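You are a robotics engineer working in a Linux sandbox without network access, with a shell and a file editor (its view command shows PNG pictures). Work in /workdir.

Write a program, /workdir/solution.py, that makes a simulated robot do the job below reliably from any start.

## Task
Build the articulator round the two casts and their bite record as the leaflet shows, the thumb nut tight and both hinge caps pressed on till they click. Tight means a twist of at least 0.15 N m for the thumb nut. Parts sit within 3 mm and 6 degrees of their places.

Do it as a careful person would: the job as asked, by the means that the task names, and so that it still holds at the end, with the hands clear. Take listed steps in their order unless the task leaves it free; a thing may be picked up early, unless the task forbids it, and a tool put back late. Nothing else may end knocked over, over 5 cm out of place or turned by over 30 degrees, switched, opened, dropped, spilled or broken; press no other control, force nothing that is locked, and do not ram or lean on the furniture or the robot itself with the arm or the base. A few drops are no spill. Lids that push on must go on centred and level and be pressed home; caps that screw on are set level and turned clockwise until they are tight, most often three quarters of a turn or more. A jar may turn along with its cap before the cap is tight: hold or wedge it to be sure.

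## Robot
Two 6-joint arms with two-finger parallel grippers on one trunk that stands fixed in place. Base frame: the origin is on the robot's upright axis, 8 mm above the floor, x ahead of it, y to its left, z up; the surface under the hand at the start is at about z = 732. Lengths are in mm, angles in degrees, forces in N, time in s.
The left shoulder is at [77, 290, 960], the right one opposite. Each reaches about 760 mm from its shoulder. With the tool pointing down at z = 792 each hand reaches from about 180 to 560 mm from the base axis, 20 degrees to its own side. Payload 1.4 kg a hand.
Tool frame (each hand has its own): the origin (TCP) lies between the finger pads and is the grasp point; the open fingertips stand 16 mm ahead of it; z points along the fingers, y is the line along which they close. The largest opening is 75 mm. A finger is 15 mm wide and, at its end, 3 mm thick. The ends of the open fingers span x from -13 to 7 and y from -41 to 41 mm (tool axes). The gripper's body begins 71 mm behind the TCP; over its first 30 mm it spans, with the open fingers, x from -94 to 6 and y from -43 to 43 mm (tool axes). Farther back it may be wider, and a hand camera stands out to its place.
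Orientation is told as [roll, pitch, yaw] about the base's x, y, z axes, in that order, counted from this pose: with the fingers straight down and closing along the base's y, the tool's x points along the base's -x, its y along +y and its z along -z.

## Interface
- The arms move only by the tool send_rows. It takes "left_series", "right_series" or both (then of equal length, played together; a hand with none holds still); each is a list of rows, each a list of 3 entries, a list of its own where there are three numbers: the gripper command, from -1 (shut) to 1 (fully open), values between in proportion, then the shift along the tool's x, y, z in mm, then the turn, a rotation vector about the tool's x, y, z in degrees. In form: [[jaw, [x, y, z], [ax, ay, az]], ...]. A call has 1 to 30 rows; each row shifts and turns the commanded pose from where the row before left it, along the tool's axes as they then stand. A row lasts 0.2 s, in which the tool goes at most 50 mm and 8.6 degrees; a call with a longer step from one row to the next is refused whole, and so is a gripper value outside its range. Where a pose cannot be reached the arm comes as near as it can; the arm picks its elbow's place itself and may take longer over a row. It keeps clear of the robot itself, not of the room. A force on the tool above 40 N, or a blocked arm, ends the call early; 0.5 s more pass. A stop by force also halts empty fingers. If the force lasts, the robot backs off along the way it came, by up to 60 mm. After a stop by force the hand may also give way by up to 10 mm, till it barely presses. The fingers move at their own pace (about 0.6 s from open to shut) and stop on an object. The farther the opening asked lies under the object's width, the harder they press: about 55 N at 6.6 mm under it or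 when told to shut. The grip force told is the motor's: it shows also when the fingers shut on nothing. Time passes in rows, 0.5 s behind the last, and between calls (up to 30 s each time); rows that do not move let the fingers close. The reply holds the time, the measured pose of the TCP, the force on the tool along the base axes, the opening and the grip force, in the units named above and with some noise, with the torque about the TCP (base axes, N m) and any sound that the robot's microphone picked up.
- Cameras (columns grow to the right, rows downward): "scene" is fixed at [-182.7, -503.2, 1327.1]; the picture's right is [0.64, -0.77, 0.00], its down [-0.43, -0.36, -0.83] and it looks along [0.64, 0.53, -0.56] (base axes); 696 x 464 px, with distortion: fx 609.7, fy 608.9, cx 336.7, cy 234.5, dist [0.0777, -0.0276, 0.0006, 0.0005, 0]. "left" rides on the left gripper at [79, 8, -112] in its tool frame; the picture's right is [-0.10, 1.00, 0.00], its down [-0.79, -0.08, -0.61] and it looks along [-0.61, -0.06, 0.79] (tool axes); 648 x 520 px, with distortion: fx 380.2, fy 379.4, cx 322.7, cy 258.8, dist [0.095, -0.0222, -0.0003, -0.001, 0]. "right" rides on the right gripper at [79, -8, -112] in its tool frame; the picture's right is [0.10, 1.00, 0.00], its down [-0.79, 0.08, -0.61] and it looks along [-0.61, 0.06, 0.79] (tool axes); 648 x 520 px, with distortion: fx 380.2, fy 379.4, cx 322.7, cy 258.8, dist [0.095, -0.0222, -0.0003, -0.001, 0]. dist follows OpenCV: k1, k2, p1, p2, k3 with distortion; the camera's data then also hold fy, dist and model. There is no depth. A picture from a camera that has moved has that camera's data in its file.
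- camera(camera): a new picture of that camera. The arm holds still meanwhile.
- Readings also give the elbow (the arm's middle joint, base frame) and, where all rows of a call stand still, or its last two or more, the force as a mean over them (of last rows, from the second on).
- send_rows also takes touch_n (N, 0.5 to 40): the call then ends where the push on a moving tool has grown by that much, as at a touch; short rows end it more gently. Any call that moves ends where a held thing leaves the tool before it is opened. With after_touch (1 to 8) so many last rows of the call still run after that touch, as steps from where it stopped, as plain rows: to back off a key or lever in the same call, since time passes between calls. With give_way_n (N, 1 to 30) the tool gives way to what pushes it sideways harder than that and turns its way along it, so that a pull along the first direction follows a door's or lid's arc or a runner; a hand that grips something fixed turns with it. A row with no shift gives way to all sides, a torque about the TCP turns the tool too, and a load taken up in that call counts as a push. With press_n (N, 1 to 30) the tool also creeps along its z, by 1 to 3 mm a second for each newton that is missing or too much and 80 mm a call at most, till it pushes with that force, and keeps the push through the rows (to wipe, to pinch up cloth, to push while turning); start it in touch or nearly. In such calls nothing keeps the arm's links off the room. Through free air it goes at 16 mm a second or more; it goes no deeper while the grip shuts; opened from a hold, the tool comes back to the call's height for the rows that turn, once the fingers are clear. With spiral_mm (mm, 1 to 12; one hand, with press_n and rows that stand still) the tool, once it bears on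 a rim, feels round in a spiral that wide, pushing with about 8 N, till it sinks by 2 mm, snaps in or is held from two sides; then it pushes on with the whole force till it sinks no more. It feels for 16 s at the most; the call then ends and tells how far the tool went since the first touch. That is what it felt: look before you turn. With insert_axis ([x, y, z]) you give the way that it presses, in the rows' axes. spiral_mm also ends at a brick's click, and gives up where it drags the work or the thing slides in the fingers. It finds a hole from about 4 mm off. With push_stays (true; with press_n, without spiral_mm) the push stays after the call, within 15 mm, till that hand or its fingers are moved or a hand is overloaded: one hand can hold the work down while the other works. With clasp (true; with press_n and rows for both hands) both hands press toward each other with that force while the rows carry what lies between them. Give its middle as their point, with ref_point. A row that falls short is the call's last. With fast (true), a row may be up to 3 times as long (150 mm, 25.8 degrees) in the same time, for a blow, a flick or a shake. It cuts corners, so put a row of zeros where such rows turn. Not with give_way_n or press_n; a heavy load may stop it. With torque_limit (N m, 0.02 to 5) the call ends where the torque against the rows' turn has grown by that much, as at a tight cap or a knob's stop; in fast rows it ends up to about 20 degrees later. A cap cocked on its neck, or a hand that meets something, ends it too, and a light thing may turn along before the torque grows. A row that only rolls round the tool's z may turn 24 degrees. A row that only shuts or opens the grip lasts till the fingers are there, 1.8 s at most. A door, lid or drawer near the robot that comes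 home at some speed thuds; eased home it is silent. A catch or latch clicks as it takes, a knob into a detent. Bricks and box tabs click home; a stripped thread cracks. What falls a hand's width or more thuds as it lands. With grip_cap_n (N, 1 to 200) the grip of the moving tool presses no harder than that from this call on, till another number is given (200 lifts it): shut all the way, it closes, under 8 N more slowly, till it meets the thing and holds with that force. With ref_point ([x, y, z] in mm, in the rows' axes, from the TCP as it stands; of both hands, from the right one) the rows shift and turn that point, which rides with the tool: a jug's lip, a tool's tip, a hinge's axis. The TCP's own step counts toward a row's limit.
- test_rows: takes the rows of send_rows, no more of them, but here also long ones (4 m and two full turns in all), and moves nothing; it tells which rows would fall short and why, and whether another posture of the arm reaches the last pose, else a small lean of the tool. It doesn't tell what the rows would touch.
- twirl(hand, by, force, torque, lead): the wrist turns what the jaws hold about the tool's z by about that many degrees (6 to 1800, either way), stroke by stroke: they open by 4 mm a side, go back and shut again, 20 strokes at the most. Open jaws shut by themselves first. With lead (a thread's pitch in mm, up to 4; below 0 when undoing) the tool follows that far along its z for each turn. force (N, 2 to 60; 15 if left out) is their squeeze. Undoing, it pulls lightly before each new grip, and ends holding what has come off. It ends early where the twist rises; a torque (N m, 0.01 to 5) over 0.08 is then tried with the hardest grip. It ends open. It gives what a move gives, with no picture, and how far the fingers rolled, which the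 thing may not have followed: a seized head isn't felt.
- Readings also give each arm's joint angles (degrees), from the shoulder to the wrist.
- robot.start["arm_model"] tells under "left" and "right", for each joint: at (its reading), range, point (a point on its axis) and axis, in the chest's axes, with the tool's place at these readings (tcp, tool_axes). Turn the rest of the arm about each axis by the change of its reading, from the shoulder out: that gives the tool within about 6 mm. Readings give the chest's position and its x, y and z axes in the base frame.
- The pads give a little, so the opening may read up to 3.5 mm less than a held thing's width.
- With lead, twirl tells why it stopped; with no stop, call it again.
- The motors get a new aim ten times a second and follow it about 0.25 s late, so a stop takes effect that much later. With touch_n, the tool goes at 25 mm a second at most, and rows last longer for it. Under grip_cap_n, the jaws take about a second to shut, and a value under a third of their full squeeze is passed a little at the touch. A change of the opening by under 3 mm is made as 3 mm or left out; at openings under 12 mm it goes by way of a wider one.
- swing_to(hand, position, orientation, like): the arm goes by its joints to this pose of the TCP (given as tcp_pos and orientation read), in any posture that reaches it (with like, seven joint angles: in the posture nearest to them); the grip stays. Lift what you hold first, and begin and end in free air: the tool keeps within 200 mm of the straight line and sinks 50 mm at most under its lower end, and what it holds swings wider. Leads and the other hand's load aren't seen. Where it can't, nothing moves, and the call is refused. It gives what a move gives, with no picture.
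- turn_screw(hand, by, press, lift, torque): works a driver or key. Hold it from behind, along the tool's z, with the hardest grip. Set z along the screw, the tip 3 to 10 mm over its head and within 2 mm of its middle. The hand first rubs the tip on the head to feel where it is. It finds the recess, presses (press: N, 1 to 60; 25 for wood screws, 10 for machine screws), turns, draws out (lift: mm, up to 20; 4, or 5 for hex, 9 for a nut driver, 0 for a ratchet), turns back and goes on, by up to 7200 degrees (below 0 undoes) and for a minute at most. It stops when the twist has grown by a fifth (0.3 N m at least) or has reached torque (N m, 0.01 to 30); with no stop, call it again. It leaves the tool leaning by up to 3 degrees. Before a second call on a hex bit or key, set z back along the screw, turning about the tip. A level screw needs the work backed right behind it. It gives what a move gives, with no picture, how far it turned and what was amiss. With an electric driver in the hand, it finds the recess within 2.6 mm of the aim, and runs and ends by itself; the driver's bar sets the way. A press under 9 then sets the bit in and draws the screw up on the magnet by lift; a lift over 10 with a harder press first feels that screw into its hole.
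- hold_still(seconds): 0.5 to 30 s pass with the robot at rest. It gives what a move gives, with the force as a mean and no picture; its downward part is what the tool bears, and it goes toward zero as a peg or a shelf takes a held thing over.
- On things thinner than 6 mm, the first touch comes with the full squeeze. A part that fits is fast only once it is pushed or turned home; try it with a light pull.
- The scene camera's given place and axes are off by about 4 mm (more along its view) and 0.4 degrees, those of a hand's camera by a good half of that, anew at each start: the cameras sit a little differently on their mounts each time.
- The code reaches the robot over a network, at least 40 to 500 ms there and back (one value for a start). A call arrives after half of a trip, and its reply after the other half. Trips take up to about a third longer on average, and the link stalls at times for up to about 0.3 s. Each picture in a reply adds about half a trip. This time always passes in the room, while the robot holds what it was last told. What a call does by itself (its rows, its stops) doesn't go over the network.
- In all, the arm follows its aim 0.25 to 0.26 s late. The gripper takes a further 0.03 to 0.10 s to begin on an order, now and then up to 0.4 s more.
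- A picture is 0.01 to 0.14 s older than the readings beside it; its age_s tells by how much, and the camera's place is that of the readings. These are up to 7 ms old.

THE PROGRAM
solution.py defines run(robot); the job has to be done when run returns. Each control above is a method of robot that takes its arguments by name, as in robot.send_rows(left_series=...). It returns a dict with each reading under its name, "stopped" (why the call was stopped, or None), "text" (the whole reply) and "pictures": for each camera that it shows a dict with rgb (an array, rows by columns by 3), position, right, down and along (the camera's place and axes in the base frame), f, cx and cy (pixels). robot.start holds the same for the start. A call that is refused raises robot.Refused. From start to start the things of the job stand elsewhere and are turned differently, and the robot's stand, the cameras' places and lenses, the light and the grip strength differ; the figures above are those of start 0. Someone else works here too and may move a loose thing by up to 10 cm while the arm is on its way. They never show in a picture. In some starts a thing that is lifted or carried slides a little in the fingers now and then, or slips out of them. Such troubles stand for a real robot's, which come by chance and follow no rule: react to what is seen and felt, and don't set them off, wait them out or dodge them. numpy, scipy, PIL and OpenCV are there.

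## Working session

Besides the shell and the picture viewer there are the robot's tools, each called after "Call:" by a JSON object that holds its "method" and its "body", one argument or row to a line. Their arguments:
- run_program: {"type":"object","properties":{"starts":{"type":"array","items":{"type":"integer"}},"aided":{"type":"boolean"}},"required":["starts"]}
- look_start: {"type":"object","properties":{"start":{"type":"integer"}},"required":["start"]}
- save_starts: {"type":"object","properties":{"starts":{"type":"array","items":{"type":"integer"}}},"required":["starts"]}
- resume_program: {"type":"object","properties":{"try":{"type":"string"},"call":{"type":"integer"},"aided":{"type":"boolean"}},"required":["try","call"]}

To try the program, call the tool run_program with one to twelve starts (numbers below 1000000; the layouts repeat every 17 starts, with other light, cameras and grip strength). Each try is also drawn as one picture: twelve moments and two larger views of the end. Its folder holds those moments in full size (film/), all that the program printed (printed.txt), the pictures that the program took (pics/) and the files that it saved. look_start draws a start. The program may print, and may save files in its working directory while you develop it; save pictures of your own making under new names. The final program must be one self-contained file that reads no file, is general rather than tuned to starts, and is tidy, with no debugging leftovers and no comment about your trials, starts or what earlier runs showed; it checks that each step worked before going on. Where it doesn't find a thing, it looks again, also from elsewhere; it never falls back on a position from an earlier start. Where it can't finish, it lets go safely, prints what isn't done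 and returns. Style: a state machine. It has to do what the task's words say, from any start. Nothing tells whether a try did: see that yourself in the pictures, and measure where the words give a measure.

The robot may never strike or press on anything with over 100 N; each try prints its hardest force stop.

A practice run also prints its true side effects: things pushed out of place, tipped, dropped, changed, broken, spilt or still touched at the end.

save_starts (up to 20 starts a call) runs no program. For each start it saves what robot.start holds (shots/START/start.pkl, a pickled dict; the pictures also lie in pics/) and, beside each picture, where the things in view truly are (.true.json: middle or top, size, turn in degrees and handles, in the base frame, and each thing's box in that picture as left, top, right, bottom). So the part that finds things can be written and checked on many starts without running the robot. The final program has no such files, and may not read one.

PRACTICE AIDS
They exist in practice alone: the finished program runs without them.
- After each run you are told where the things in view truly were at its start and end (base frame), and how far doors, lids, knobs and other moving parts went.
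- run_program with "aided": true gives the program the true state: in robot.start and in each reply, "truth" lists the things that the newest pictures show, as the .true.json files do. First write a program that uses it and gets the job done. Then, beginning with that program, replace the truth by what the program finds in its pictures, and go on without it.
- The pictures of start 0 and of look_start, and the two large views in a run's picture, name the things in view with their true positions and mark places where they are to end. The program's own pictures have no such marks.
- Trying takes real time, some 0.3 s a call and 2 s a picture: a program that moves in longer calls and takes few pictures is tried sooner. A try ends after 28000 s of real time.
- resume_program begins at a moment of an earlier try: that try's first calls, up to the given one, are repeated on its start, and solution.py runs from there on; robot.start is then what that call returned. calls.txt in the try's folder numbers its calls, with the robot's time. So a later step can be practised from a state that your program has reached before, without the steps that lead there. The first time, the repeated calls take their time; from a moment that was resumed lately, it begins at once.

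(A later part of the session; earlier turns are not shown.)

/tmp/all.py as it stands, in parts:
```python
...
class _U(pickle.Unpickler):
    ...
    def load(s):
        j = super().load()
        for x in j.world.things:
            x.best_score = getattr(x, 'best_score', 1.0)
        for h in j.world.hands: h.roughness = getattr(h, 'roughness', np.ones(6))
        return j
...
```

```bash
cd /workdir; python3 - <<'EOF'
import pickle,numpy as np
c=pickle.load(open('runs/057_start5003/calls.pkl','rb'))
for i in (692,693,694,695):
    name,k,r=c[i];print(i+1,name,np.round([row[1]+row[2] for row in k.get('left_series',[])],1).tolist());print('   ',{a:b for a,b in r.items() if a.startswith('left') and 'elbow' not in a})
EOF
grep -n -A14 "^APPROACH right cap #794" runs/057_start5003/log.txt | cut -c1-220; grep -n -A12 "^BRING arm #403" runs/057_start5002/log.txt | cut -c1-200;  grep -n -B3 -A22 "^BRING bite record" runs/057_start5002/log.txt | grep -v "surprise frame"| head -50 | cut -c1-200
```

```text
693 send_rows [[7.4, 7.5, 12.0, -2.0, 1.4, 0.8], [7.4, 7.3, 12.0, -2.0, 1.4, 0.8]]
    {'left_tcp_pos': [463.3, 39.0, 873.3], 'left_orientation': [-2.7, -13.8, 23.8], 'left_ft_force': [-1.3, 0.9, 5.0], 'left_torque': [-0.18, -0.12, -0.06], 'left_finger_gap': 23.2, 'left_grip_force': 43.7, 'left_joint angles': [32.1, 46.6, 0.0, 62.5, 60.9, 99.8, 54.7], "left joints allow a turn about the tool's z of": [180.0, -60.0]}
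694 send_rows [[-0.9, 1.5, -4.3, 1.7, -0.0, 4.0], [-1.0, 1.5, -4.2, 1.7, -0.2, 4.0], [0.5, 0.8, 0.0, 2.0, 0.1, 7.8], [0.5, 0.7, -0.0, 2.0, 0.1, 7.7]]
    {'left_tcp_pos': [462.5, 40.5, 874.2], 'left_orientation': [-3.4, -15.1, 2.2], 'left_ft_force': [2.5, -1.9, 6.0], 'left_torque': [0.0, 0.07, 0.11], 'left_finger_gap': 23.6, 'left_grip_force': 30.3, 'left_joint angles': [31.9, 44.2, 0.0, 66.8, 54.5, 95.6, 32.9], "left joints allow a turn about the tool's z of": [150.0, -90.0]}
695 send_rows [[0.5, 0.6, 0.1, 2.0, 0.1, 7.8], [0.4, 0.6, -0.0, 2.0, 0.1, 7.7], [0.4, 0.5, 0.1, 2.0, 0.1, 7.7]]
    {'left_tcp_pos': [467.7, 40.4, 876.5], 'left_orientation': [-3.5, -16.7, -1.3], 'left_ft_force': [-0.4, 1.3, 0.9], 'left_torque': [0.0, 0.02, -0.03], 'left_finger_gap': 23.2, 'left_grip_force': 30.4, 'left_joint angles': [31.8, 43.7, 0.0, 67.3, 52.8, 95.3, 29.2], "left joints allow a turn about the tool's z of": [150.0, -90.0]}
696 swing_to []
    {'left_tcp_pos': [468.0, 40.7, 876.7], 'left_orientation': [-3.5, -16.8, -1.1], 'left_ft_force': [0.7, -0.4, 0.9], 'left_torque': [0.01, 0.11, 0.01], 'left_finger_gap': 23.2, 'left_grip_force': 29.7, 'left_joint angles': [31.8, 43.7, 0.0, 67.2, 52.8, 95.4, 29.4]}
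1450:APPROACH right cap #794 t=1560 cpu=161
1451-   #795 send_rows {'stops so far': '1, the hardest at 40 N'}
1452-    follow #795 l 18 [ 307.  396. 1015.] q [-20. -13. 108.  60.  90.   0.] err [ 0.13 -0.39  0.45 -0.42 -0.21  0.2 ] load [-0.07  0.32  0.04 -0.13  0.06 -0.06] fr [0.4  0.76 0.64 0.56 0.55 0.77]
1453-   #796 send_rows {'stops so far': '1, the hardest at 40 N'}
1454-    follow #796 r 11 [ 371. -319.  824.] q [-13.   9. 137.  12.  63. -45.] err [-0.36  1.17 -1.08  0.8   0.43 -0.15] load [ 0.42  0.19 -1.24  0.18 -0.07  0.74] fr [0.29 0.87 0.96 0.72 0.72 0.7 ]
1455-   #797 send_rows {'stops so far': '1, the hardest at 40 N'}
1456-    follow #797 r 4 [ 373. -319.  785.] q [-13.  17. 140.   1.  63. -45.] err [-0.28  0.71 -1.05  0.48  0.17 -0.12] load [ 0.42 -0.2  -0.69 -0.09 -0.07  0.74] fr [0.29 0.77 0.93 0.79 0.72 0.7 ]
1457-  look #798 p166 r 0.5s ffra 56/37, ssta 89/77, itab 77/68, lcas 84/58, brec 80/34, ucas 60/28, aarm 78/31, rcap 93/100, ipin 71/42
1458-      surprise frame [ -4.76 -14.72  -2.43  -0.29   0.04  -1.59]
1459-      surprise right cap [-0.24 -0.43 -0.26 -0.33  0.06  0.1 ]
1460-GRIP right cap #798 t=1573 cpu=161
1461-   #799 send_rows {'stops so far': '1, the hardest at 40 N'}
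1462-    creep #799 [-3.5  4.  -2.1 -0.2 -0.1  0.6] -> [-2.1  0.7 -0.2  0.1  0.3 -0. ] dq [ 0.7  -0.05  0.86 -1.21  0.32 -0.02] F [-0.6  0.  -0.8]
1463-   #800 send_rows {'stops so far': '1, the hardest at 40 N'}
1464-    creep #800 [-2.1  0.7 -0.2  0.1  0.3 -0. ] -> [ 1.6 -0.1  0.9 -0.1 -0.6 -0. ] dq [-0.2   0.05 -0.02  0.98 -0.09 -0.02] F [-0.3  1.1  0.6]
699:BRING arm #403 t=820 cpu=92
700-    follow #404 l 9 [450. -59. 906.] q [ 44.  67.  16.  87. 112.  68.] err [ 0.02  3.61 -8.52  4.35 -0.53 -0.57] load [ 0.06 -1.4   1.14 -1.07  0.33  0.17] fr [0.48 1.49 0.56 0.52 0.8  0.65]
701-    follow #405 l 9 [470. 103. 981.] q [ 26.  31.  64.  65. 100.  25.] err [-0.48 -0.66  0.53 -0.03 -0.04  0.28] load [ 0.32 -1.04  0.84 -1.05  0.35  0.01] fr [0.44 1.17 0.54 0.56 0.79 0.69]
702-    follow #406 l 5 [470.  99. 907.] q [ 27.  32.  80.  49. 101.  25.] err [ 0.2   0.    0.25 -0.02  0.15  0.26] load [ 0.32 -1.04  0.71 -1.04  0.35  0.01] fr [0.44 1.18 0.54 0.56 0.79 0.69]
703-  look #407 p102 l 1.3s ffra 97/26, llea 94/51, ucas 92/53, lpos 92/92, rpos 76/79, aarm 89/64, tnut 91/100
704-      surprise frame [ 0.78 -0.15  0.46  0.01 -0.11 -0.02]
705-      surprise arm [-0.03 -0.01  0.03 -0.02  0.03 -0.01]
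706-      to target [-1.2  -0.09 39.25 -0.08  0.09  0.07]
707-INSERT arm #407 t=831 cpu=94
708-  look #409 p103 l 1.3s ffra 95/27, llea 95/50, ucas 96/58, lpos 89/92, rpos 82/76, aarm 93/64, tnut 90/100
709-      surprise frame [-0.07  0.16 -0.3   0.05  0.02 -0.  ]
710-      surprise arm [-0.   -0.    0.02 -0.01 -0.    0.  ]
711-      to target [-0.34  0.   28.66 -0.19 -0.44 -0.32]
262-  look #152 p40 l 0.8s !brec 2/86, ucas 74/64
263-      to target [-126.66  275.67   16.43    0.23    0.32   11.09]
264-CARRY bite record #152 t=274 cpu=22
265:BRING bite record #152 t=274 cpu=22
266-    follow #153 l 11 [474. 377. 863.] q [-11.  36.  82.  53.  91.   0.] err [-0.04  0.06  0.27 -0.23 -0.15  0.1 ] load [ 0.02 -0.05 -0.08 -0.24 -0.   -0.07] fr [0.35 1.39 0.91 0.92 0.72 0.62]
267-    follow #154 l 13 [469.  99. 864.] q [25. 45. 68. 59. 95. 24.] err [ 0.03  0.55 -0.91  0.58 -0.21 -0.2 ] load [ 0.01 -0.35  0.42 -0.56  0.11  0.04] fr [0.35 1.39 0.81 0.86 0.75 0.65]
268-  look #156 p41 l 1.2s ffra 97/63, llea 88/31, mpla 97/50, lcas 99/69, !brec 28/91, tnut 91/100
270-      to target [ 0.57 -0.74 16.85 -0.15 -0.1  -0.34]
271-  SETBACK Setback('it is not seen in the fingers')
272-RECOVER bite record #156 t=284 cpu=24
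273-    jaws #157 (16.0,) 16.00 0.0 F [-0.9 -0.2  0.7]
274-    follow #158 l 6 [467.  99. 863.] q [25. 44. 68. 59. 95. 24.] err [ 0.08  0.05  0.52 -0.21  0.01 -0.08] load [ 0.01 -0.4   0.02 -0.19  0.11  0.04] fr [0.35 1.39 0.85 0.83 0.75 0.65]
275-LOOK_AGAIN bite record #158 t=290 cpu=24
276-CHOOSE bite record #158 t=290 cpu=24
277-SEARCH bite record #158 t=290 cpu=24
278-    jaws #159 (75.0,) 75.00 0.0 F [ 2.5 -1.8 -0.5]
279-    follow #160 l 13 [342. 250. 940.] q [  2.  -9. 123.  46.  67. -44.] err [ 0.12 -0.01  0.11 -0.24  0.32  0.11] load [-0.06 -0.4  -0.04 -0.05 -0.06 -0.02] fr [0.36 0.86 0.87 0.94 0.79 0.67]
280-  look #161 p42 l 0.7s ffra 77/77, llea 85/55, ssta 98/71, itab 99/91, mpla 96/57, lcas 97/100, ucas 86/24, lpos 86/83, rpos 86/47, aarm 88/100, tnut 92/100, lcap 97/59, rcap 99/100, ipin 93/53
282-    follow #162 l 16 [268. 104. 944.] q [ 49. -10. 124.  46. 113.  44.] err [-0.01 -1.06  0.06 -0.06 -0.25  0.11] load [-0.05 -0.07 -0.06 -0.03  0.07 -0.07] fr [0.36 0.75 0.87 0.94 0.82 0.65]
283-  look #163 p43 l 0.7s ffra 87/88, llea 87/55, ssta 99/77, itab 99/100, mpla 95/51, lcas 99/100, ucas 82/79, lpos 91/81, rpos 88/82, aarm 71/86, tnut 93/100, rcap 99/45, ipin 98/85
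285-    follow #164 l 14 [ 321.  391. 1019.] q [-20. -13. 108.  60.  90.   0.] err [0.49 0.03 0.12 0.16 0.29 0.37] load [-0.32 -0.09 -0.13 -0.12 -0.09 -0.28] fr [0.42 0.73 0.9  0.95 0.85 0.7 ]
286-    follow #165 r 20 [284.  35. 942.] q [ 62.  13. 100.  40. 110.  39.] err [-0.59  0.92 -1.65  1.   -0.76  0.07] load [ 0.19 -0.74  0.45 -0.52  0.35 -0.11] fr [0.37 0.89 0.74 0.9  0.73 0.7 ]
287-  look #166 p44 r 0.7s ffra 78/84, llea 86/66, ssta 98/27, itab 98/100, mpla 91/62, lcas 98/100, ucas 71/100, lpos 90/25, aarm 63/60, tnut 92/100
--
346-      surprise bite record [-0.13 -0.03  0.09 -0.13 -0.17  0.15]
347-      to target [-114.63  278.02  -34.51    0.3    -0.34   10.83]
348-CARRY bite record #205 t=426 cpu=54
349:BRING bite record #205 t=426 cpu=54
350-    follow #206 l 12 [474. 378. 863.] q [-11.  36.  83.  52.  91.  -0.] err [ 0.09  0.06  0.2  -0.25 -0.01  0.31] load [-0.02 -0.07 -0.22  0.04  0.03 -0.17] fr [0.46 1.23 0.85 0.83 0.88 0.72]
351-    follow #207 l 13 [468.  98. 865.] q [25. 44. 68. 59. 95. 24.] err [ 0.21 -0.03 -0.1   0.01 -0.    0.06] load [-0.13 -0.06 -0.17  0.03  0.03 -0.2 ] fr [0.44 1.31 0.84 0.82 0.88 0.72]
352-  look #209 p60 l 0.6s ffra 95/59, llea 76/23, mpla 95/50, lcas 95/66, brec 97/90, tnut 91/100
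354-      surprise bite record [-0.1  -0.    0.1  -0.02  0.08 -0.  ]
355-      to target [-2.3   0.31 15.53  0.28  0.59 -0.13]
356-INSERT bite record #209 t=436 cpu=55
357-    creep #210 [ 3.3 -0.9 -8.6 -0.5 -1.   0.1] -> [-2.9  1.5 -4.4  0.1  0.6  0.1] dq [-0.01 -0.04  1.02 -2.73  0.25 -0.05] F [ 0.5 -1.2  0.3]
358-    creep #211 [-2.9  1.5 -4.4  0.1  0.6  0.1] -> [ 1.7 -0.7  2.5 -0.3 -0.1  0.1] dq [-0.03  0.3   1.28 -0.61 -0.01  0.03] F [-1.7  0.5 -0.6]
359-  look #212 p61 l 0.6s ffra 96/71, llea 88/21, mpla 97/50, lcas 95/64, brec 98/90, tnut 92/100
361-      surprise bite record [-0.03 -0.    0.03 -0.01 -0.   -0.  ]
362-      to target [-0.82  0.26  3.88  0.08 -0.19 -0.09]
363-    creep #213 [ 1.9 -0.8  3.  -0.3 -0.2  0.1] -> [ 0.7 -0.2  3.  -0.1  0.1  0.1] dq [-0.   -0.12  0.06 -0.32 -0.07 -0.03] F [ 0.5 -0.9 -1.4]
364-    creep #214 [ 0.7 -0.2  3.  -0.1  0.1  0.1] -> [ 0.5 -0.1  0.9 -0.2 -0.   0.1] dq [-0.01  0.09 -0.54  0.65  0.05  0.01] F [-1.2  0.3 -1.6]
365-    creep #215 [-0.6  0.4 -3.5  0.   0.4  0.1] -> [ 1.  -0.4  1.4 -0.3 -0.3  0.1] dq [ 0.    0.74 -0.12  0.12  0.04 -0.02] F [-2.6  0.8 -0.8] push 0.0 h 1.09
366-    creep #216 [ 1.  -0.4 -2.5 -0.3 -0.3  0.1] -> [ 1.  -0.3 -2.3 -0.3 -0.3  0.1] dq [ 0.01  0.05 -0.04  0.02 -0.    0.01] F [-3.5  1.4 -0.3] push 0.0 h 0.91
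367-    creep #217 [ 1.  -0.3 -2.5 -0.3 -0.3  0.1] -> [ 1.1 -0.4 -2.4 -0.3 -0.3  0.1] dq [ 0.    0.    0.07 -0.07 -0.    0.  ] F [-2.6  1.8  4.2] push 2.5 h 0.78
368-    creep #218 [ 1.1 -0.4 -2.5 -0.3 -0.3  0.1] -> [ 1.2 -0.5 -2.1 -0.4 -0.3  0.1] dq [ 0.01  0.04  0.02 -0.01  0.04  0.01] F [-2.8  1.3  5.2] push 5.0 h 0.40
369-  look #220 p62 l 0.6s ffra 96/70, llea 87/21, mpla 97/50, lcas 96/62, brec 96/90, tnut 92/100
371-      surprise bite record [-0.03  0.01  0.06  0.01 -0.    0.01]
```

```bash
cd /workdir && ls && wc -l src/* solution.py
```

```text
bak
dev
ex5
pics
runs
shots
solution.py
src
start0
   118 src/a_geometry.py
   154 src/b_shape.py
   211 src/c_parts.py
   247 src/d_view.py
    67 src/e_kinematics.py
   124 src/f_belief.py
   191 src/g_hand.py
   428 src/h_world.py
   116 src/hh_hunt.py
   415 src/i_planner.py
   664 src/j_job.py
  2743 solution.py
  5478 total
```

```bash
cd /workdir && cat src/j_job.py | sed -n 1,340p
```

```text
# ---------------------------------------------------------------------------
# The job: each state does one thing, checks it, and names the state to follow
# ---------------------------------------------------------------------------

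VIEWPOINTS = ((330, 90, 1005, 0, 15), (380, 60, 1010, 0, 28), (290, 80, 990, 0, 0), (290, 300, 990, 0, 0),
              (370, 290, 1030, 0, 27), (400, 370, 1030, 20, 20))
SWINGS = (0, -15, 15, -28)                          # degrees by which the viewpoints are turned, survey by survey
NEAR, FAR = (150, 210), (270, 220, 170)             # mm between the fingers and what the camera looks at
PECKS = ((0, 0), (0, 0), (0.9, 0), (-0.9, 0), (0, 0.9), (0, -0.9),
         (0, 0), (1.2, 1.2), (-1.2, -1.2), (-1.2, 1.2), (1.2, -1.2))
DIP = np.array([0, 0.45, 0, 0, 0, 0])
WITH_PLAY = (LOWER_CAST, RECORD, UPPER_CAST, ARM, NUT, CAP)
WELL_SEATED, JUST_SEATED = (2.2, 4.0), (3.0, 6.0)   # mm and degrees
MOST_REPEATS, MOST_SETBACKS, MOST_VISITS = 5, 10, 60
MOST_TURNS, MOST_RETIGHTENINGS = 10, 3
BEARING_DOWN, DRAWING = 8.0, 4.0                    # N
BINDING, TIGHT = 0.17, 0.42                         # N m as read, of which about 0.1 is the joints' friction


def viewpoints(side, swing):
    return [pose((x, side * y, z), rot("z", side * (yaw + swing)) @ rot("y", -tilt) @ DOWNWARD)
            for x, y, z, yaw, tilt in VIEWPOINTS]


class Job:
    def __init__(self, robot):
        self.robot, self.world = robot, World(robot)
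        self.hand = self.world.left
        self.part = self.move = self.touch = self.stroke = None
        self.retightenings = 0
        self.visits, self.setbacks, self.silent_presses = (collections.Counter() for _ in range(3))

    def run(self):
        state, trail = self.prepare, collections.deque(maxlen=2 * MOST_REPEATS + 1)
        while state:
            trail.append((state.__name__, self.part))
            self.visits[trail[-1]] += 1
            if self.visits[trail[-1]] > MOST_VISITS:
                print(f"{state.__name__}: tried too often")
                state = self.finish
            try:
                self.listen()
                if state in (self.lift, self.bring) and trail.count(trail[-1]) > MOST_REPEATS:
                    raise Setback("it gets no further")
                state = state()
            except (Setback, self.robot.Refused) as trouble:
                print(f"{state.__name__}, {self.part.name if self.part else 'bench'}: {trouble}")
                self.setbacks[self.part] += 1
                if state in (self.approach, self.grip, self.insert):
                    self.part.mishaps[self.move.hand, self.move.grip, self.move.tilt] += 1.5
                state = self.recover if self.setbacks[self.part] <= MOST_SETBACKS + 3 else self.finish

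    # What is at hand

    @property
    def due(self):
        return next((part for part in self.world.parts if not part.done), None)

    @property
    def held(self):
        return self.part if self.part and self.part.parent is self.hand.tool else None

    @property
    def emptied(self):
        return self.held and self.hand.gap < self.move.grip.width / 3

    @property
    def target(self):
        if self.move.stopover:
            return self.move.stopover[0].placed @ self.move.stopover[1]
        return self.world.seat_of(self.part)

    @property
    def mouth(self):
        return self.mouth_of(self.move.stopover[0] if self.move.stopover else self.world.frame)

    @property
    def lead(self):
        return apply(self.part.rest, self.part.kind.lead)

    @property
    def lead_in_view(self):
        """Whether the hand's own camera sees the part's leading end, and from well above."""
        ray = unit(apply(inverse(self.hand.camera.rest), self.lead))
        return abs(ray[1]) < 0.58 * ray[2] and self.hand.camera.placed[2, :3] @ ray < -0.25

    @property
    def height(self):
        return self.height_over(self.target)

    @property
    def skew(self):
        """How far the upper cast is turned against the arm."""
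        return wrap(yaw_of(self.world.named["upper cast"].placed) - yaw_of(self.world.named["arm"].placed))

    @property
    def askew(self):
        return abs(self.skew) > 2.8 and self.retightenings < MOST_RETIGHTENINGS

    def mouth_of(self, holder):
        return {self.world.bench: 0, self.world.stand: 25}.get(holder, self.part.kind.mouth)

    def height_over(self, place):
        return apply(self.part.placed - place, self.part.kind.lead)[2]

    def holding_at(self, height, aside=(0, 0)):
        return shifted(self.target, (*aside, height)) @ inverse(self.part.rest)

    def listen(self):
        """A cap clicks as it goes home, and pops as it comes off."""
        caps = [part for part in self.world.parts if part.kind is CAP]
        while self.hand.sounds:
            clicked = self.hand.sounds.pop(0) != "pop"
            if self.part in caps:
                self.part.fastened = clicked
                print(f"the {self.part.name} has {'clicked' if clicked else 'come off'}")
            elif not clicked:
                for cap in caps:
                    cap.fastened = False

    def accept(self):
        part = self.part
        limits = WELL_SEATED if self.setbacks[part] < 2 else JUST_SEATED
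        part.set_on = part.parent is self.world.frame and (part.fastened or part.sits(self.world.seat_of(part), limits))
        return part.set_on

    # Movements

    def travel(self, hand, joints):
        hand.synchronise()
        if not hand.is_at(joints):
            held = self.held if hand is self.hand else None
            for leg in Room(self.world, hand, [held], other_joints=hand.other.joints).way(joints, held):
                hand.follow(leg)

    def go_to(self, tool):
        self.travel(self.hand, self.hand.joints_for(tool))

    def take_over(self, hand, opening):
        self.travel(hand.other, PARKED)
        self.hand = hand
        if hand.opening != opening:
            hand.set_jaws(opening)

    def rise(self, by):
        hand, tool = self.hand, self.hand.tool.placed
        goal = withdrawn(tool, by) if hand.opening else shifted(tool, by * UP)
        hand.follow(hand.line(hand.joints, within_range(hand.joints_for(goal)), 6))

    def watch(self, complaint):
        """Complains unless the part shows where it should be, or something stands in front of it."""
        sight = self.world.look(self.hand)
        if self.part not in (*sight.confirmed, *sight.screened) or self.emptied:
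            raise Setback(complaint)
        return sight

    def look_round(self, point, distances=NEAR):
        for hand in (self.hand, self.hand.other):
            for tool in Room(self.world, hand).vantages(point, distances):
                self.take_over(hand, WIDE_OPEN)
                self.go_to(tool)
                yield self.world.look(hand)

    def look_from_aside(self):
        """Only the free hand's camera shows well how the held part lies along the other camera's line of sight."""
        other, lead, sights = self.hand.other, apply(self.part.placed, self.part.kind.lead), []
        self.world.belief.loosen(self.part, self.part.possible(in_fingers(self.part.rest, SLIDING / 50)), 1.0)
        with contextlib.suppress(Setback):
            for tool in Room(self.world, other, other_joints=self.hand.joints).vantages(lead, NEAR):
                self.travel(other, other.joints_for(tool))
                sights.append(self.world.look(other))
        self.travel(other, PARKED)
        return sights

    def track_down(self, sights):
        """Where the sights seem to show the part fallen, looks closer; tells whether it is there."""
        world, part = self.world, self.part
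        placed = Hunt(world, part, sights).find()
        if placed is not None:
            placed = Hunt(world, part, sights + list(self.look_round(apply(placed, part.shape.middle)))).confirm(placed)
        if placed is not None and not part.found:
            world.settle(part, placed)
        return part.found

    def touch_down(self):
        """Sets the shut fingers' tips on the part; gives the point of them that bears."""
        def tips(above):
            return touching(touch.attitude, self.part.middle + touch.spot + above * UP)

        touch, hand, tip = self.touch, self.touch.hand, fingertip(self.touch.attitude)
        self.take_over(hand, touch.opening)
        self.go_to(tips(16))
        self.watch("it is not under the fingers")
        hand.set_jaws(0, 30)
        hand.settle(tips(5), tip, slack=1.5)
        for above in (1, -1.5):
            hand.creep(tips(above), tip, free=False)
        return tip

    def lift_off(self):
        self.hand.relax()
        self.rise(20)
        self.hand.set_jaws(self.touch.opening)

    def take_hold(self):
        """From now on the part rides with the tool; the fingers have squared and centred it."""
        part, move, tool = self.part, self.move, self.hand.tool
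        missed = to_twist(inverse(tool.placed @ pose(PAD)) @ part.placed @ move.pick @ pose(PAD))
        rest = pose(PAD) @ from_twist(missed * [1, 0, 1, 0, 1, 0]) @ pose(-PAD) @ inverse(move.place)
        move.origin = part.parent, part.rest @ move.pick @ inverse(move.place)
        part.attach(tool, rest, in_fingers(rest, spread([0.6, 0.4, 0.5], [0.7, 1.5, 0.8])))

    def give_up_hold(self):
        parent = self.move.stopover[0] if self.move.stopover else self.world.frame
        self.part.attach(parent, inverse(parent.placed) @ self.part.placed, spread([0.6, 0.6, 1.0], 1.2))
        self.part.lie_flat()

    def set_down(self):
        """Lowers the held part onto whatever lies under it."""
        room, skin = Room(self.world, self.hand, [self.part]), apply(self.part.placed, self.part.shape.skin)
        drop = next((drop for drop in range(0, 400, 2) if room.distances(skin - drop * UP).min() < 1), 0)
        self.hand.synchronise()
        self.hand.glide(shifted(self.hand.tool.placed, -drop * UP), free=False)

    def align(self, gate, aside):
        """Poises the part so that a dip of the shoulder alone takes it through the height gate."""
        def poised():
            return hand.tool_at(hand.joints_for(self.holding_at(gate, aside)) - DIP)

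        hand = self.hand
        for _ in range(3):
            off = hand.missing(poised(), self.lead)
            hand.settle(poised(), self.lead, 1 if norm(off[:3]) < 6 else 3)
            if norm(off[:3]) < 6 and norm(off[3:]) < np.radians(2):
                return
            self.watch("it is not seen in the fingers")

    def lower(self, gate, aside):
        """Goes down in steps, the smallest where the part may meet something, and pushes only where it stops."""
        push, goal, lowest = 0.0, gate - 1, self.height
        while push < 6 and self.height > -4 and not self.part.fastened:
            self.hand.creep(self.holding_at(goal, aside), self.lead, -push * UP, free=False)
            self.listen()
            push, lowest = push + 2.5 if lowest - self.height < 1 else 0, min(lowest, self.height)
            goal = self.height - (5 if self.part.kind.proud + 2 < self.height < self.mouth - 4 else 2.5)
        self.hand.relax()
        self.world.jostle()

    def centre(self, watched, offset=np.eye(4)):
        """Eases what the fingers hold, with more force where it sticks, till the watched parts lie about their places."""
        def place(part):
            return self.world.seat_of(part) if part.kind in (NUT, CAP) else self.world.frame.placed @ offset @ part.seat

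        hand, force, level = self.hand, NO_FORCE, self.hand.tool.placed[2, 3]
        for clear in (1, 1.2, 2, 2.5, 3, 3):
            shifts, turns, _ = zip(*(part.misfit(place(part)) for part in watched))
            shift, middle = np.mean(shifts, 0), np.mean([part.middle for part in watched], 0)
            if norm(shift[:2]) < 1 and abs(turns[0]) < min(2, 100 / watched[0].shape.radius):
                break
            lift = np.clip(clear - shift[2], min(level - hand.tool.placed[2, 3], 0), 2)
            goal = pose(middle - shift * [1, 1, 0] + lift * UP, rot("z", -turns[0])) @ pose(-middle) @ hand.tool.placed
            hand.creep(goal, PAD, force, free=False)
            if not self.held:
                force = np.clip(force + hand.missing(goal, PAD)[:3] * [0.7, 0.7, 0], -5, 5)
                hand.relax()
            self.world.jostle(0.3)
            self.world.look(hand)

    # States: finding and fetching

    def prepare(self):
        for hand in self.world.hands:
            self.travel(hand, PARKED)
            for opening in (WIDE_OPEN / 2, WIDE_OPEN):
                hand.set_jaws(opening)
                self.world.study_fingers(hand)
        return self.survey

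    def survey(self):
        """Both hands look over the bench; only a good fit of the frame shows that a hand's errors have been learnt."""
        def look_from(hand, tools):
            for tool in tools:
                self.take_over(hand, WIDE_OPEN)
                self.go_to(tool)
                best[hand] = max(best[hand], world.look(hand).confirmed.get(world.frame, 0))

        world, tried, best = self.world, self.visits["survey", None], collections.Counter()
        for hand in world.hands:
            look_from(hand, viewpoints(SIDE[hand.name], SWINGS[(tried - 1) % len(SWINGS)]))
        if world.site is None:
            print("the frame is nowhere to be seen")
            return self.start_afresh if tried < 2 * len(SWINGS) else self.finish
        for hand in world.hands:
            if best[hand] < SURE_FIT:
                look_from(hand, Room(world, hand).vantages(world.frame.middle, FAR))
        world.site = world.frame.placed
        return self.start_afresh if min(best.values()) < SURE_FIT and tried < 3 else self.choose

    def start_afresh(self):
        self.world = World(self.robot)
        self.hand, reply = self.world.left, self.robot.hold_still(seconds=0.5)
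        for hand in self.world.hands:
            hand.take(reply)
        return self.prepare

    def choose(self):
        """A part that is missing is sought at once, and again when its turn has come."""
        world = self.world
        missing = (thing for thing in (world.frame, *world.parts) if not thing.found)
        self.part = next((thing for thing in missing if thing is world.frame or not self.visits["search", thing]), self.due)
        if self.part is None:
            return self.inspect
        if not self.part.found:
            return self.search
        if not self.part.set_on:
            return self.look_ahead
        return self.reach_nut if self.part.kind is NUT else self.press

    def look_ahead(self):
        """A loose part that the growing articulator would wall in is put aside beforehand."""
        world = self.world
        for i, part in enumerate(world.parts):
            if part.found and part.parent is world.bench and part is not self.part:
                later = Planner(world, part, to_come=world.parts[:i])
                if cheapest(later.picks) > 12:
                    picks = Planner(world, part).picks
                    self.move = cheapest(picks) < cheapest(later.picks) - 6 and later.next_move(picks)
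                    if self.move:
                        self.part = part
                        return self.approach
        return self.plan

    def plan(self):
        self.move = Planner(self.world, self.part).next_move()
        return self.approach if self.move else self.make_room

    def make_room(self):
        """No grasp serves: the part is drawn to where one does, or else a part that is in the way is put aside."""
        world, part = self.world, self.part
        self.touch = Planner(world, part).drag()
```

```bash
cd /workdir && cat src/j_job.py | sed -n 340,670p
```

```text
        self.touch = Planner(world, part).drag()
        if self.touch:
            return self.draw
        loose = [other for other in world.parts if other.found and not other.set_on and other is not part]
        nearest = sorted(loose, key=lambda other: norm(other.middle - part.middle))[:3]
        for others in (others for count in (1, 2, 3) for others in itertools.combinations(nearest, count)):
            without = Planner(world, part, others)
            if without.picks or without.drag():
                planner = Planner(world, others[0])
                self.move = planner.picks and planner.next_move(planner.picks)
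                if self.move:
                    self.part = others[0]
                    return self.approach
        raise Setback("no grasp takes it to its seat")

    def draw(self):
        part, tip = self.part, self.touch_down()
        hand, start = self.hand, self.hand.tool.placed
        hand.lean([hand.joints], DRAWING, tip)
        goal = hand.joints_for(shifted(hand.tool.placed, self.touch.shift))
        hand.follow(hand.line(hand.joints, goal, 4), -DRAWING * UP, tip, free=False)
        drawn = shifted(part.placed, apply(hand.tool.placed - start, tip) * [1, 1, 0])
        part.rest = inverse(part.parent.placed) @ drawn
        part.unsettle()
        self.lift_off()
        self.watch("it did not follow the fingers")
        return self.choose

    def approach(self):
        part, move = self.part, self.move
        self.take_over(move.hand, move.grip.opening)
        planned = part.placed
        self.go_to(withdrawn(planned @ move.pick, hover(part.shape, planned, planned @ move.pick)))
        self.watch("it is no longer there")
        change = to_twist(inverse(planned @ move.pick) @ part.placed @ move.pick)
        return self.choose if norm(change[:3]) > 6 or norm(change[3:]) > np.radians(8) else self.grip

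    def grip(self):
        part, move, hand = self.part, self.move, self.hand
        clear = hover(part.shape, part.placed, part.placed @ move.pick)
        hand.settle(withdrawn(part.placed @ move.pick, clear - 2), slack=4)
        hand.glide(withdrawn(part.placed @ move.pick, 5), 6)
        self.watch("it is not between the fingers")
        if norm(hand.missing(part.placed @ move.pick, PAD)[[0, 1, 5]] * [1, 1, 30]) > 12:
            raise Setback("it has moved")
        hand.settle(part.placed @ move.pick, slack=1.2)
        if norm(hand.missing(part.placed @ move.pick, PAD)[:3]) > 4:
            raise Setback("the fingers do not get round it")
        hand.set_jaws(0, part.kind.squeeze)
        if not -5 < hand.gap - move.grip.width < 4:
            raise Setback(f"the fingers closed to {hand.gap} mm")
        self.take_hold()
        return self.lift

    def lift(self):
        holder, rest = self.move.origin
        self.rise(np.clip(self.mouth_of(holder) + 25 - self.height_over(holder.placed @ rest), 10, 120))
        self.watch("it did not come up with the fingers")
        return self.carry if self.height_over(holder.placed @ rest) > self.mouth_of(holder) + 12 else self.lift

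    def carry(self):
        part, move = self.part, self.move
        slide = to_twist(pose(-PAD) @ part.rest @ move.place @ pose(PAD))
        if norm(slide * [1, 1, 1, 40, 40, 40]) > 5:
            if Room(self.world, self.hand, [part]).cost(self.holding_at(0), self.mouth + 15, move.grip.opening) > 14:
                return self.turn_back
        return self.bring

    def turn_back(self):
        """The part is put down to be gripped anew."""
        self.move.stopover = Planner(self.world, self.part).resting_place(self.move)
        return self.bring

    def bring(self):
        self.go_to(self.holding_at(self.mouth + 15))
        assured = self.watch("it is not seen in the fingers").shows_articulator or self.move.stopover
        if not assured and not any(sight.shows_articulator for sight in self.look_from_aside()):
            self.world.frame.found = False
            raise Setback("the frame is not where it was")
        goal = self.holding_at(self.mouth + 15)
        near = norm(self.hand.missing(goal, self.lead) * [1, 1, 1, 80, 80, 80]) < 12
        return self.insert if near or self.hand.is_at(self.hand.joints_for(goal)) else self.carry

    # States: fitting

    def insert(self):
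        gate = self.mouth
        for tried, aside in enumerate(PECKS):
            if (tried or not self.lead_in_view) and not any(aside):
                self.look_from_aside()
            self.align(gate, aside)
            self.lower(gate, aside)
            self.watch("it is not seen in the fingers")
            if self.height < self.part.kind.proud:
                return self.release if self.move.stopover or self.part.fastened else self.true_up
            gate = min(self.height, self.mouth)
        raise Setback("it does not go in")

    def true_up(self):
        """A part that has play is centred, and set down again if that has lifted it."""
        seated = self.height
        if self.part.kind in WITH_PLAY:
            self.centre([self.part])
        if self.height > seated + 3:
            self.lower(self.height, (0, 0))
            if self.height > self.part.kind.proud:
                raise Setback("it does not go back down")
        return self.release

    def release(self):
        self.give_up_hold()
        self.hand.set_jaws(self.move.grip.opening)
        self.rise(hover(self.part.shape, self.part.placed, self.hand.tool.placed))
        return self.verify

    def verify(self):
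        part = self.part
        self.world.jostle(0.5)
        if part in self.world.look(self.hand).confirmed and (self.move.stopover or self.accept()):
            return self.choose
        self.world.belief.loosen(part, part.possible(PLAY), 1.0)
        if not sum(part in sight.confirmed for sight in itertools.islice(self.look_round(part.middle), 2)):
            raise Setback("it is not where it was put")
        if not (self.move.stopover or self.accept()):
            raise Setback("it does not sit right")
        return self.choose

    # States: fastening

    def reach_nut(self):
        self.stroke = stroke = Planner(self.world, self.part).stroke()
        self.take_over(stroke.hand, stroke.opening)
        self.go_to(stroke.tool(self.part.middle + 24 * UP, stroke.halfway))
        self.watch("it is not on the stud")
        self.hand.glide(stroke.tool(self.part.middle + 4 * UP, stroke.halfway))
        return self.grip_nut

    def grip_nut(self):
        nut, hand, stroke = self.part, self.hand, self.stroke
        yaw = stroke.halfway if nut.fastened else stroke.first - 2 * STROKE_STEP
        hand.follow(stroke.arc(nut.middle + 2 * UP, yaw))
        self.world.jostle()
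        self.world.belief.loosen(nut, spread([0, 0, 0.6], 0), 1.0)
        self.watch("it is not on the stud")
        hand.settle(stroke.tool(nut.middle + 1.0 * UP, yaw), slack=2)
        hand.set_jaws(0, nut.kind.squeeze / (2 if nut.fastened else 1))
        if not -4 < hand.gap - nut.kind.grips[0].width < 4:
            raise Setback(f"the fingers closed to {hand.gap} mm")
        if not nut.fastened:
            return self.straighten_cast
        return self.slacken if self.askew else self.centre_arm

    def straighten_cast(self):
        """As long as nothing bears down on it, the upper cast turns along with the nut."""
        stroke = self.stroke
        middle = stroke.middle
        for lift in (1, 2, 3):
            self.world.jostle(0.5)
            self.world.look(self.hand)
            if -0.5 < self.skew < 3:
                break
            self.hand.follow(stroke.arc(middle + lift * UP, stroke.yaw + 1.3 * (1.5 - self.skew)), free=False)
        return self.tighten

    def tighten(self):
        """Turns on step by step, reading the twist, till the stroke ends or the nut stands against the full twist."""
        nut, hand, stroke = self.part, self.hand, self.stroke
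        path = np.array([hand.joints] + stroke.drawn_arc(self.world.place_of(nut)))
        ways = np.tanh((path[np.minimum(np.arange(len(path)) + 8, len(path) - 1)] - np.roll(path, 1, 0)) / 0.02)
        at, twist, wary, firm = 0, 0.0, 0, 0
        hand.lean([hand.joints], BEARING_DOWN)
        while at < len(path) - 1 and not nut.fastened:
            steps = (8, 16, 24) if not wary else (4,) if twist < TIGHT else (1,)
            stops = np.unique(np.minimum(at + np.array(steps), len(path) - 1))
            hand.squeeze = 60 if wary else nut.kind.squeeze
            hand.lean(path[stops] + hand.friction_at(path[at]) * ways[stops], BEARING_DOWN, twist=max(twist - 0.1, 0))
            at, twist = stops[-1], hand.reading("torque")[2]
            wary = 4 if twist > BINDING else max(wary - 1, 0)
            firm = firm + (3 if twist > TIGHT else 1) if twist > TIGHT - 0.07 else 0
            nut.fastened = firm >= 6
        hand.relax()
        if not nut.fastened:
            return self.open_nut
        print(f"the {nut.name} stands against a twist of {twist:.2f} N m")
        return self.centre_arm

    def open_nut(self):
        self.hand.set_jaws(self.stroke.opening)
        self.stroke.turned += max(self.stroke.first - self.stroke.yaw, 90)
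        if self.stroke.turned > MOST_TURNS * 360 and not self.part.fastened:
            self.part.set_on = False
            raise Setback("it does not get tight")
        return self.grip_nut

    def slacken(self):
        """Undoes the nut just enough for the upper cast to come free of the arm."""
        stroke = self.stroke
        self.part.fastened = False
        self.retightenings += 1
        self.hand.squeeze = 60
        self.hand.follow(stroke.arc(stroke.middle + 0.5 * UP, stroke.yaw + 36), free=False)
        self.world.jostle()
        return self.straighten_cast

    def centre_arm(self):
        """The tight nut is a handle for the arm and the upper cast, whose teeth can also push the bite record back."""
        record, *top = (self.world.named[name] for name in ("bite record", "arm", "upper cast"))
        self.world.jostle(0.5)
        self.world.look(self.hand)
        if self.askew:
            return self.open_nut
        for overshoot in (1.5, 2.3, 3.1):
            stray = max(apply(record.rest - record.seat, [(0, 0, 0), (-22, 0, 0)])[:, :2], key=norm)
            if norm(stray) > 1.6:
                x, y = -overshoot * unit(stray)
                self.centre(top, upright(x, 1.15 * y, 0, -y))
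        self.centre(top, upright(0, 0, 0, -self.skew / 6))
        self.hand.set_jaws(self.stroke.opening)
        self.rise(24)
        self.world.jostle()
        self.watch("it is not on the stud")
        return self.choose

    def press(self):
        """Presses the cap with the shut fingers' tips, harder and harder till it clicks."""
        self.touch = min(Planner(self.world, self.part).touches(np.zeros(3)), key=lambda touch: touch.cost, default=None)
        if not self.touch:
            raise Setback("neither hand gets at it")
        tip = self.touch_down()
        for force in range(6, 36, 4):
            self.hand.lean([self.hand.joints], force, tip)
            self.listen()
            if self.part.fastened:
                break
        self.lift_off()
        return self.check_cap

    def check_cap(self):
        """A cap that gives no click when pressed again, but stands no higher than its seat, has clicked unheard."""
        cap = self.part
        self.world.jostle(0.5)
        self.world.belief.loosen(cap, spread([0, 0, 1.5], 0), 1.0)
        self.watch("it is not on its post")
        self.silent_presses[cap] += not cap.fastened
        if not cap.fastened and self.silent_presses[cap] % 2 == 0:
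            cap.fastened = cap.set_on = cap.misfit(self.world.seat_of(cap))[0][2] < 1.3
        if not cap.fastened:
            raise Setback("it did not click")
        return self.choose

    def inspect(self):
        world = self.world
        world.jostle()
        for _ in self.look_round(apply(world.frame.placed, (9, 0, 70))):
            pass
        movable = [part for part in world.parts if part.kind in (RECORD, UPPER_CAST, ARM, NUT, CAP, PIN)]
        if self.visits["inspect", None] > 3 or all(part.sits(world.place_of(part), WELL_SEATED) for part in movable):
            return self.finish
        self.part = world.named["thumb nut"]
        return self.reach_nut

    # States: setbacks and the end

    def recover(self):
        part, hand, world = self.part, self.hand, self.world
        hand.synchronise()
        if self.held and not self.emptied:
            self.rise(np.clip(self.mouth + 15 - self.height, 10, 100))
            world.belief.loosen(part, part.possible(SLID), 1.0)
            world.look(hand)
            return self.carry if self.setbacks[part] % 2 and world.frame.found else self.turn_back
        if self.held:
            part.attach(world.bench, inverse(world.bench.placed) @ part.placed, ANYWHERE)
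            part.found, part.fallen = False, True
        if hand.opening == 0:
            hand.set_jaws(hand.gap + SPARE_OPENING)
        self.rise(30)
        return self.look_again if self.setbacks[part] <= MOST_SETBACKS else self.finish

    def look_again(self):
        """A part that does not show where it should be has been moved; after more than one setback it may have toppled."""
        part = self.part
        if part in self.world.parts and part.parent:
            suspect = part.loose and self.setbacks[part] > 1
            part.unsettle()
            scores = (sight.confirmed.get(part, 0) for sight in self.look_round(part.middle))
            if not (part.found and any(score > (SURE_FIT if suspect else GOOD_FIT) for score in scores)):
                part.found = part.set_on = part.fastened = False
                part.fallen |= suspect
        return self.choose

    def search(self):
        """Looks round where the thing last was, and from there on all over the bench."""
        world, sought = self.world, self.part
        last = np.r_[(sought if sought.parent else world.frame).middle[:2], world.bench.placed[2, 3]]
        spots = apply(world.site, list(itertools.product((-110, 60, 230), range(-420, 421, 168), [0])))
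        for spot in (last, *spots[np.argsort(norm(spots - last))]):
            sights = list(itertools.takewhile(lambda _: not sought.found, self.look_round(spot, FAR)))
            if sought.found or (sought.parent and sought is not world.frame and self.track_down(sights)):
                return self.choose
        print(f"the {sought.name} is nowhere to be seen")
        return self.choose if self.visits["search", sought] < 3 else self.finish

    def finish(self):
        with contextlib.suppress(Setback, self.robot.Refused):
            if self.held:
                self.set_down()
        for hand in (self.hand, self.hand.other):
            try:
                if hand.opening == 0:
                    hand.set_jaws(hand.gap + SPARE_OPENING)
                self.travel(hand, PARKED)
            except (Setback, self.robot.Refused) as trouble:
                print(f"the {hand.name} hand is not clear: {trouble}")
        for part in self.world.parts:
            if not part.set_on:
                print(f"not done: the {part.name} is not fitted")
            elif not part.done:
                print(f"not done: the {part.name} is not fastened")
            elif not part.sits(self.world.place_of(part), JUST_SEATED):
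                print(f"not done: the {part.name} sits off its place")


def run(robot):
    Job(robot).run()
```

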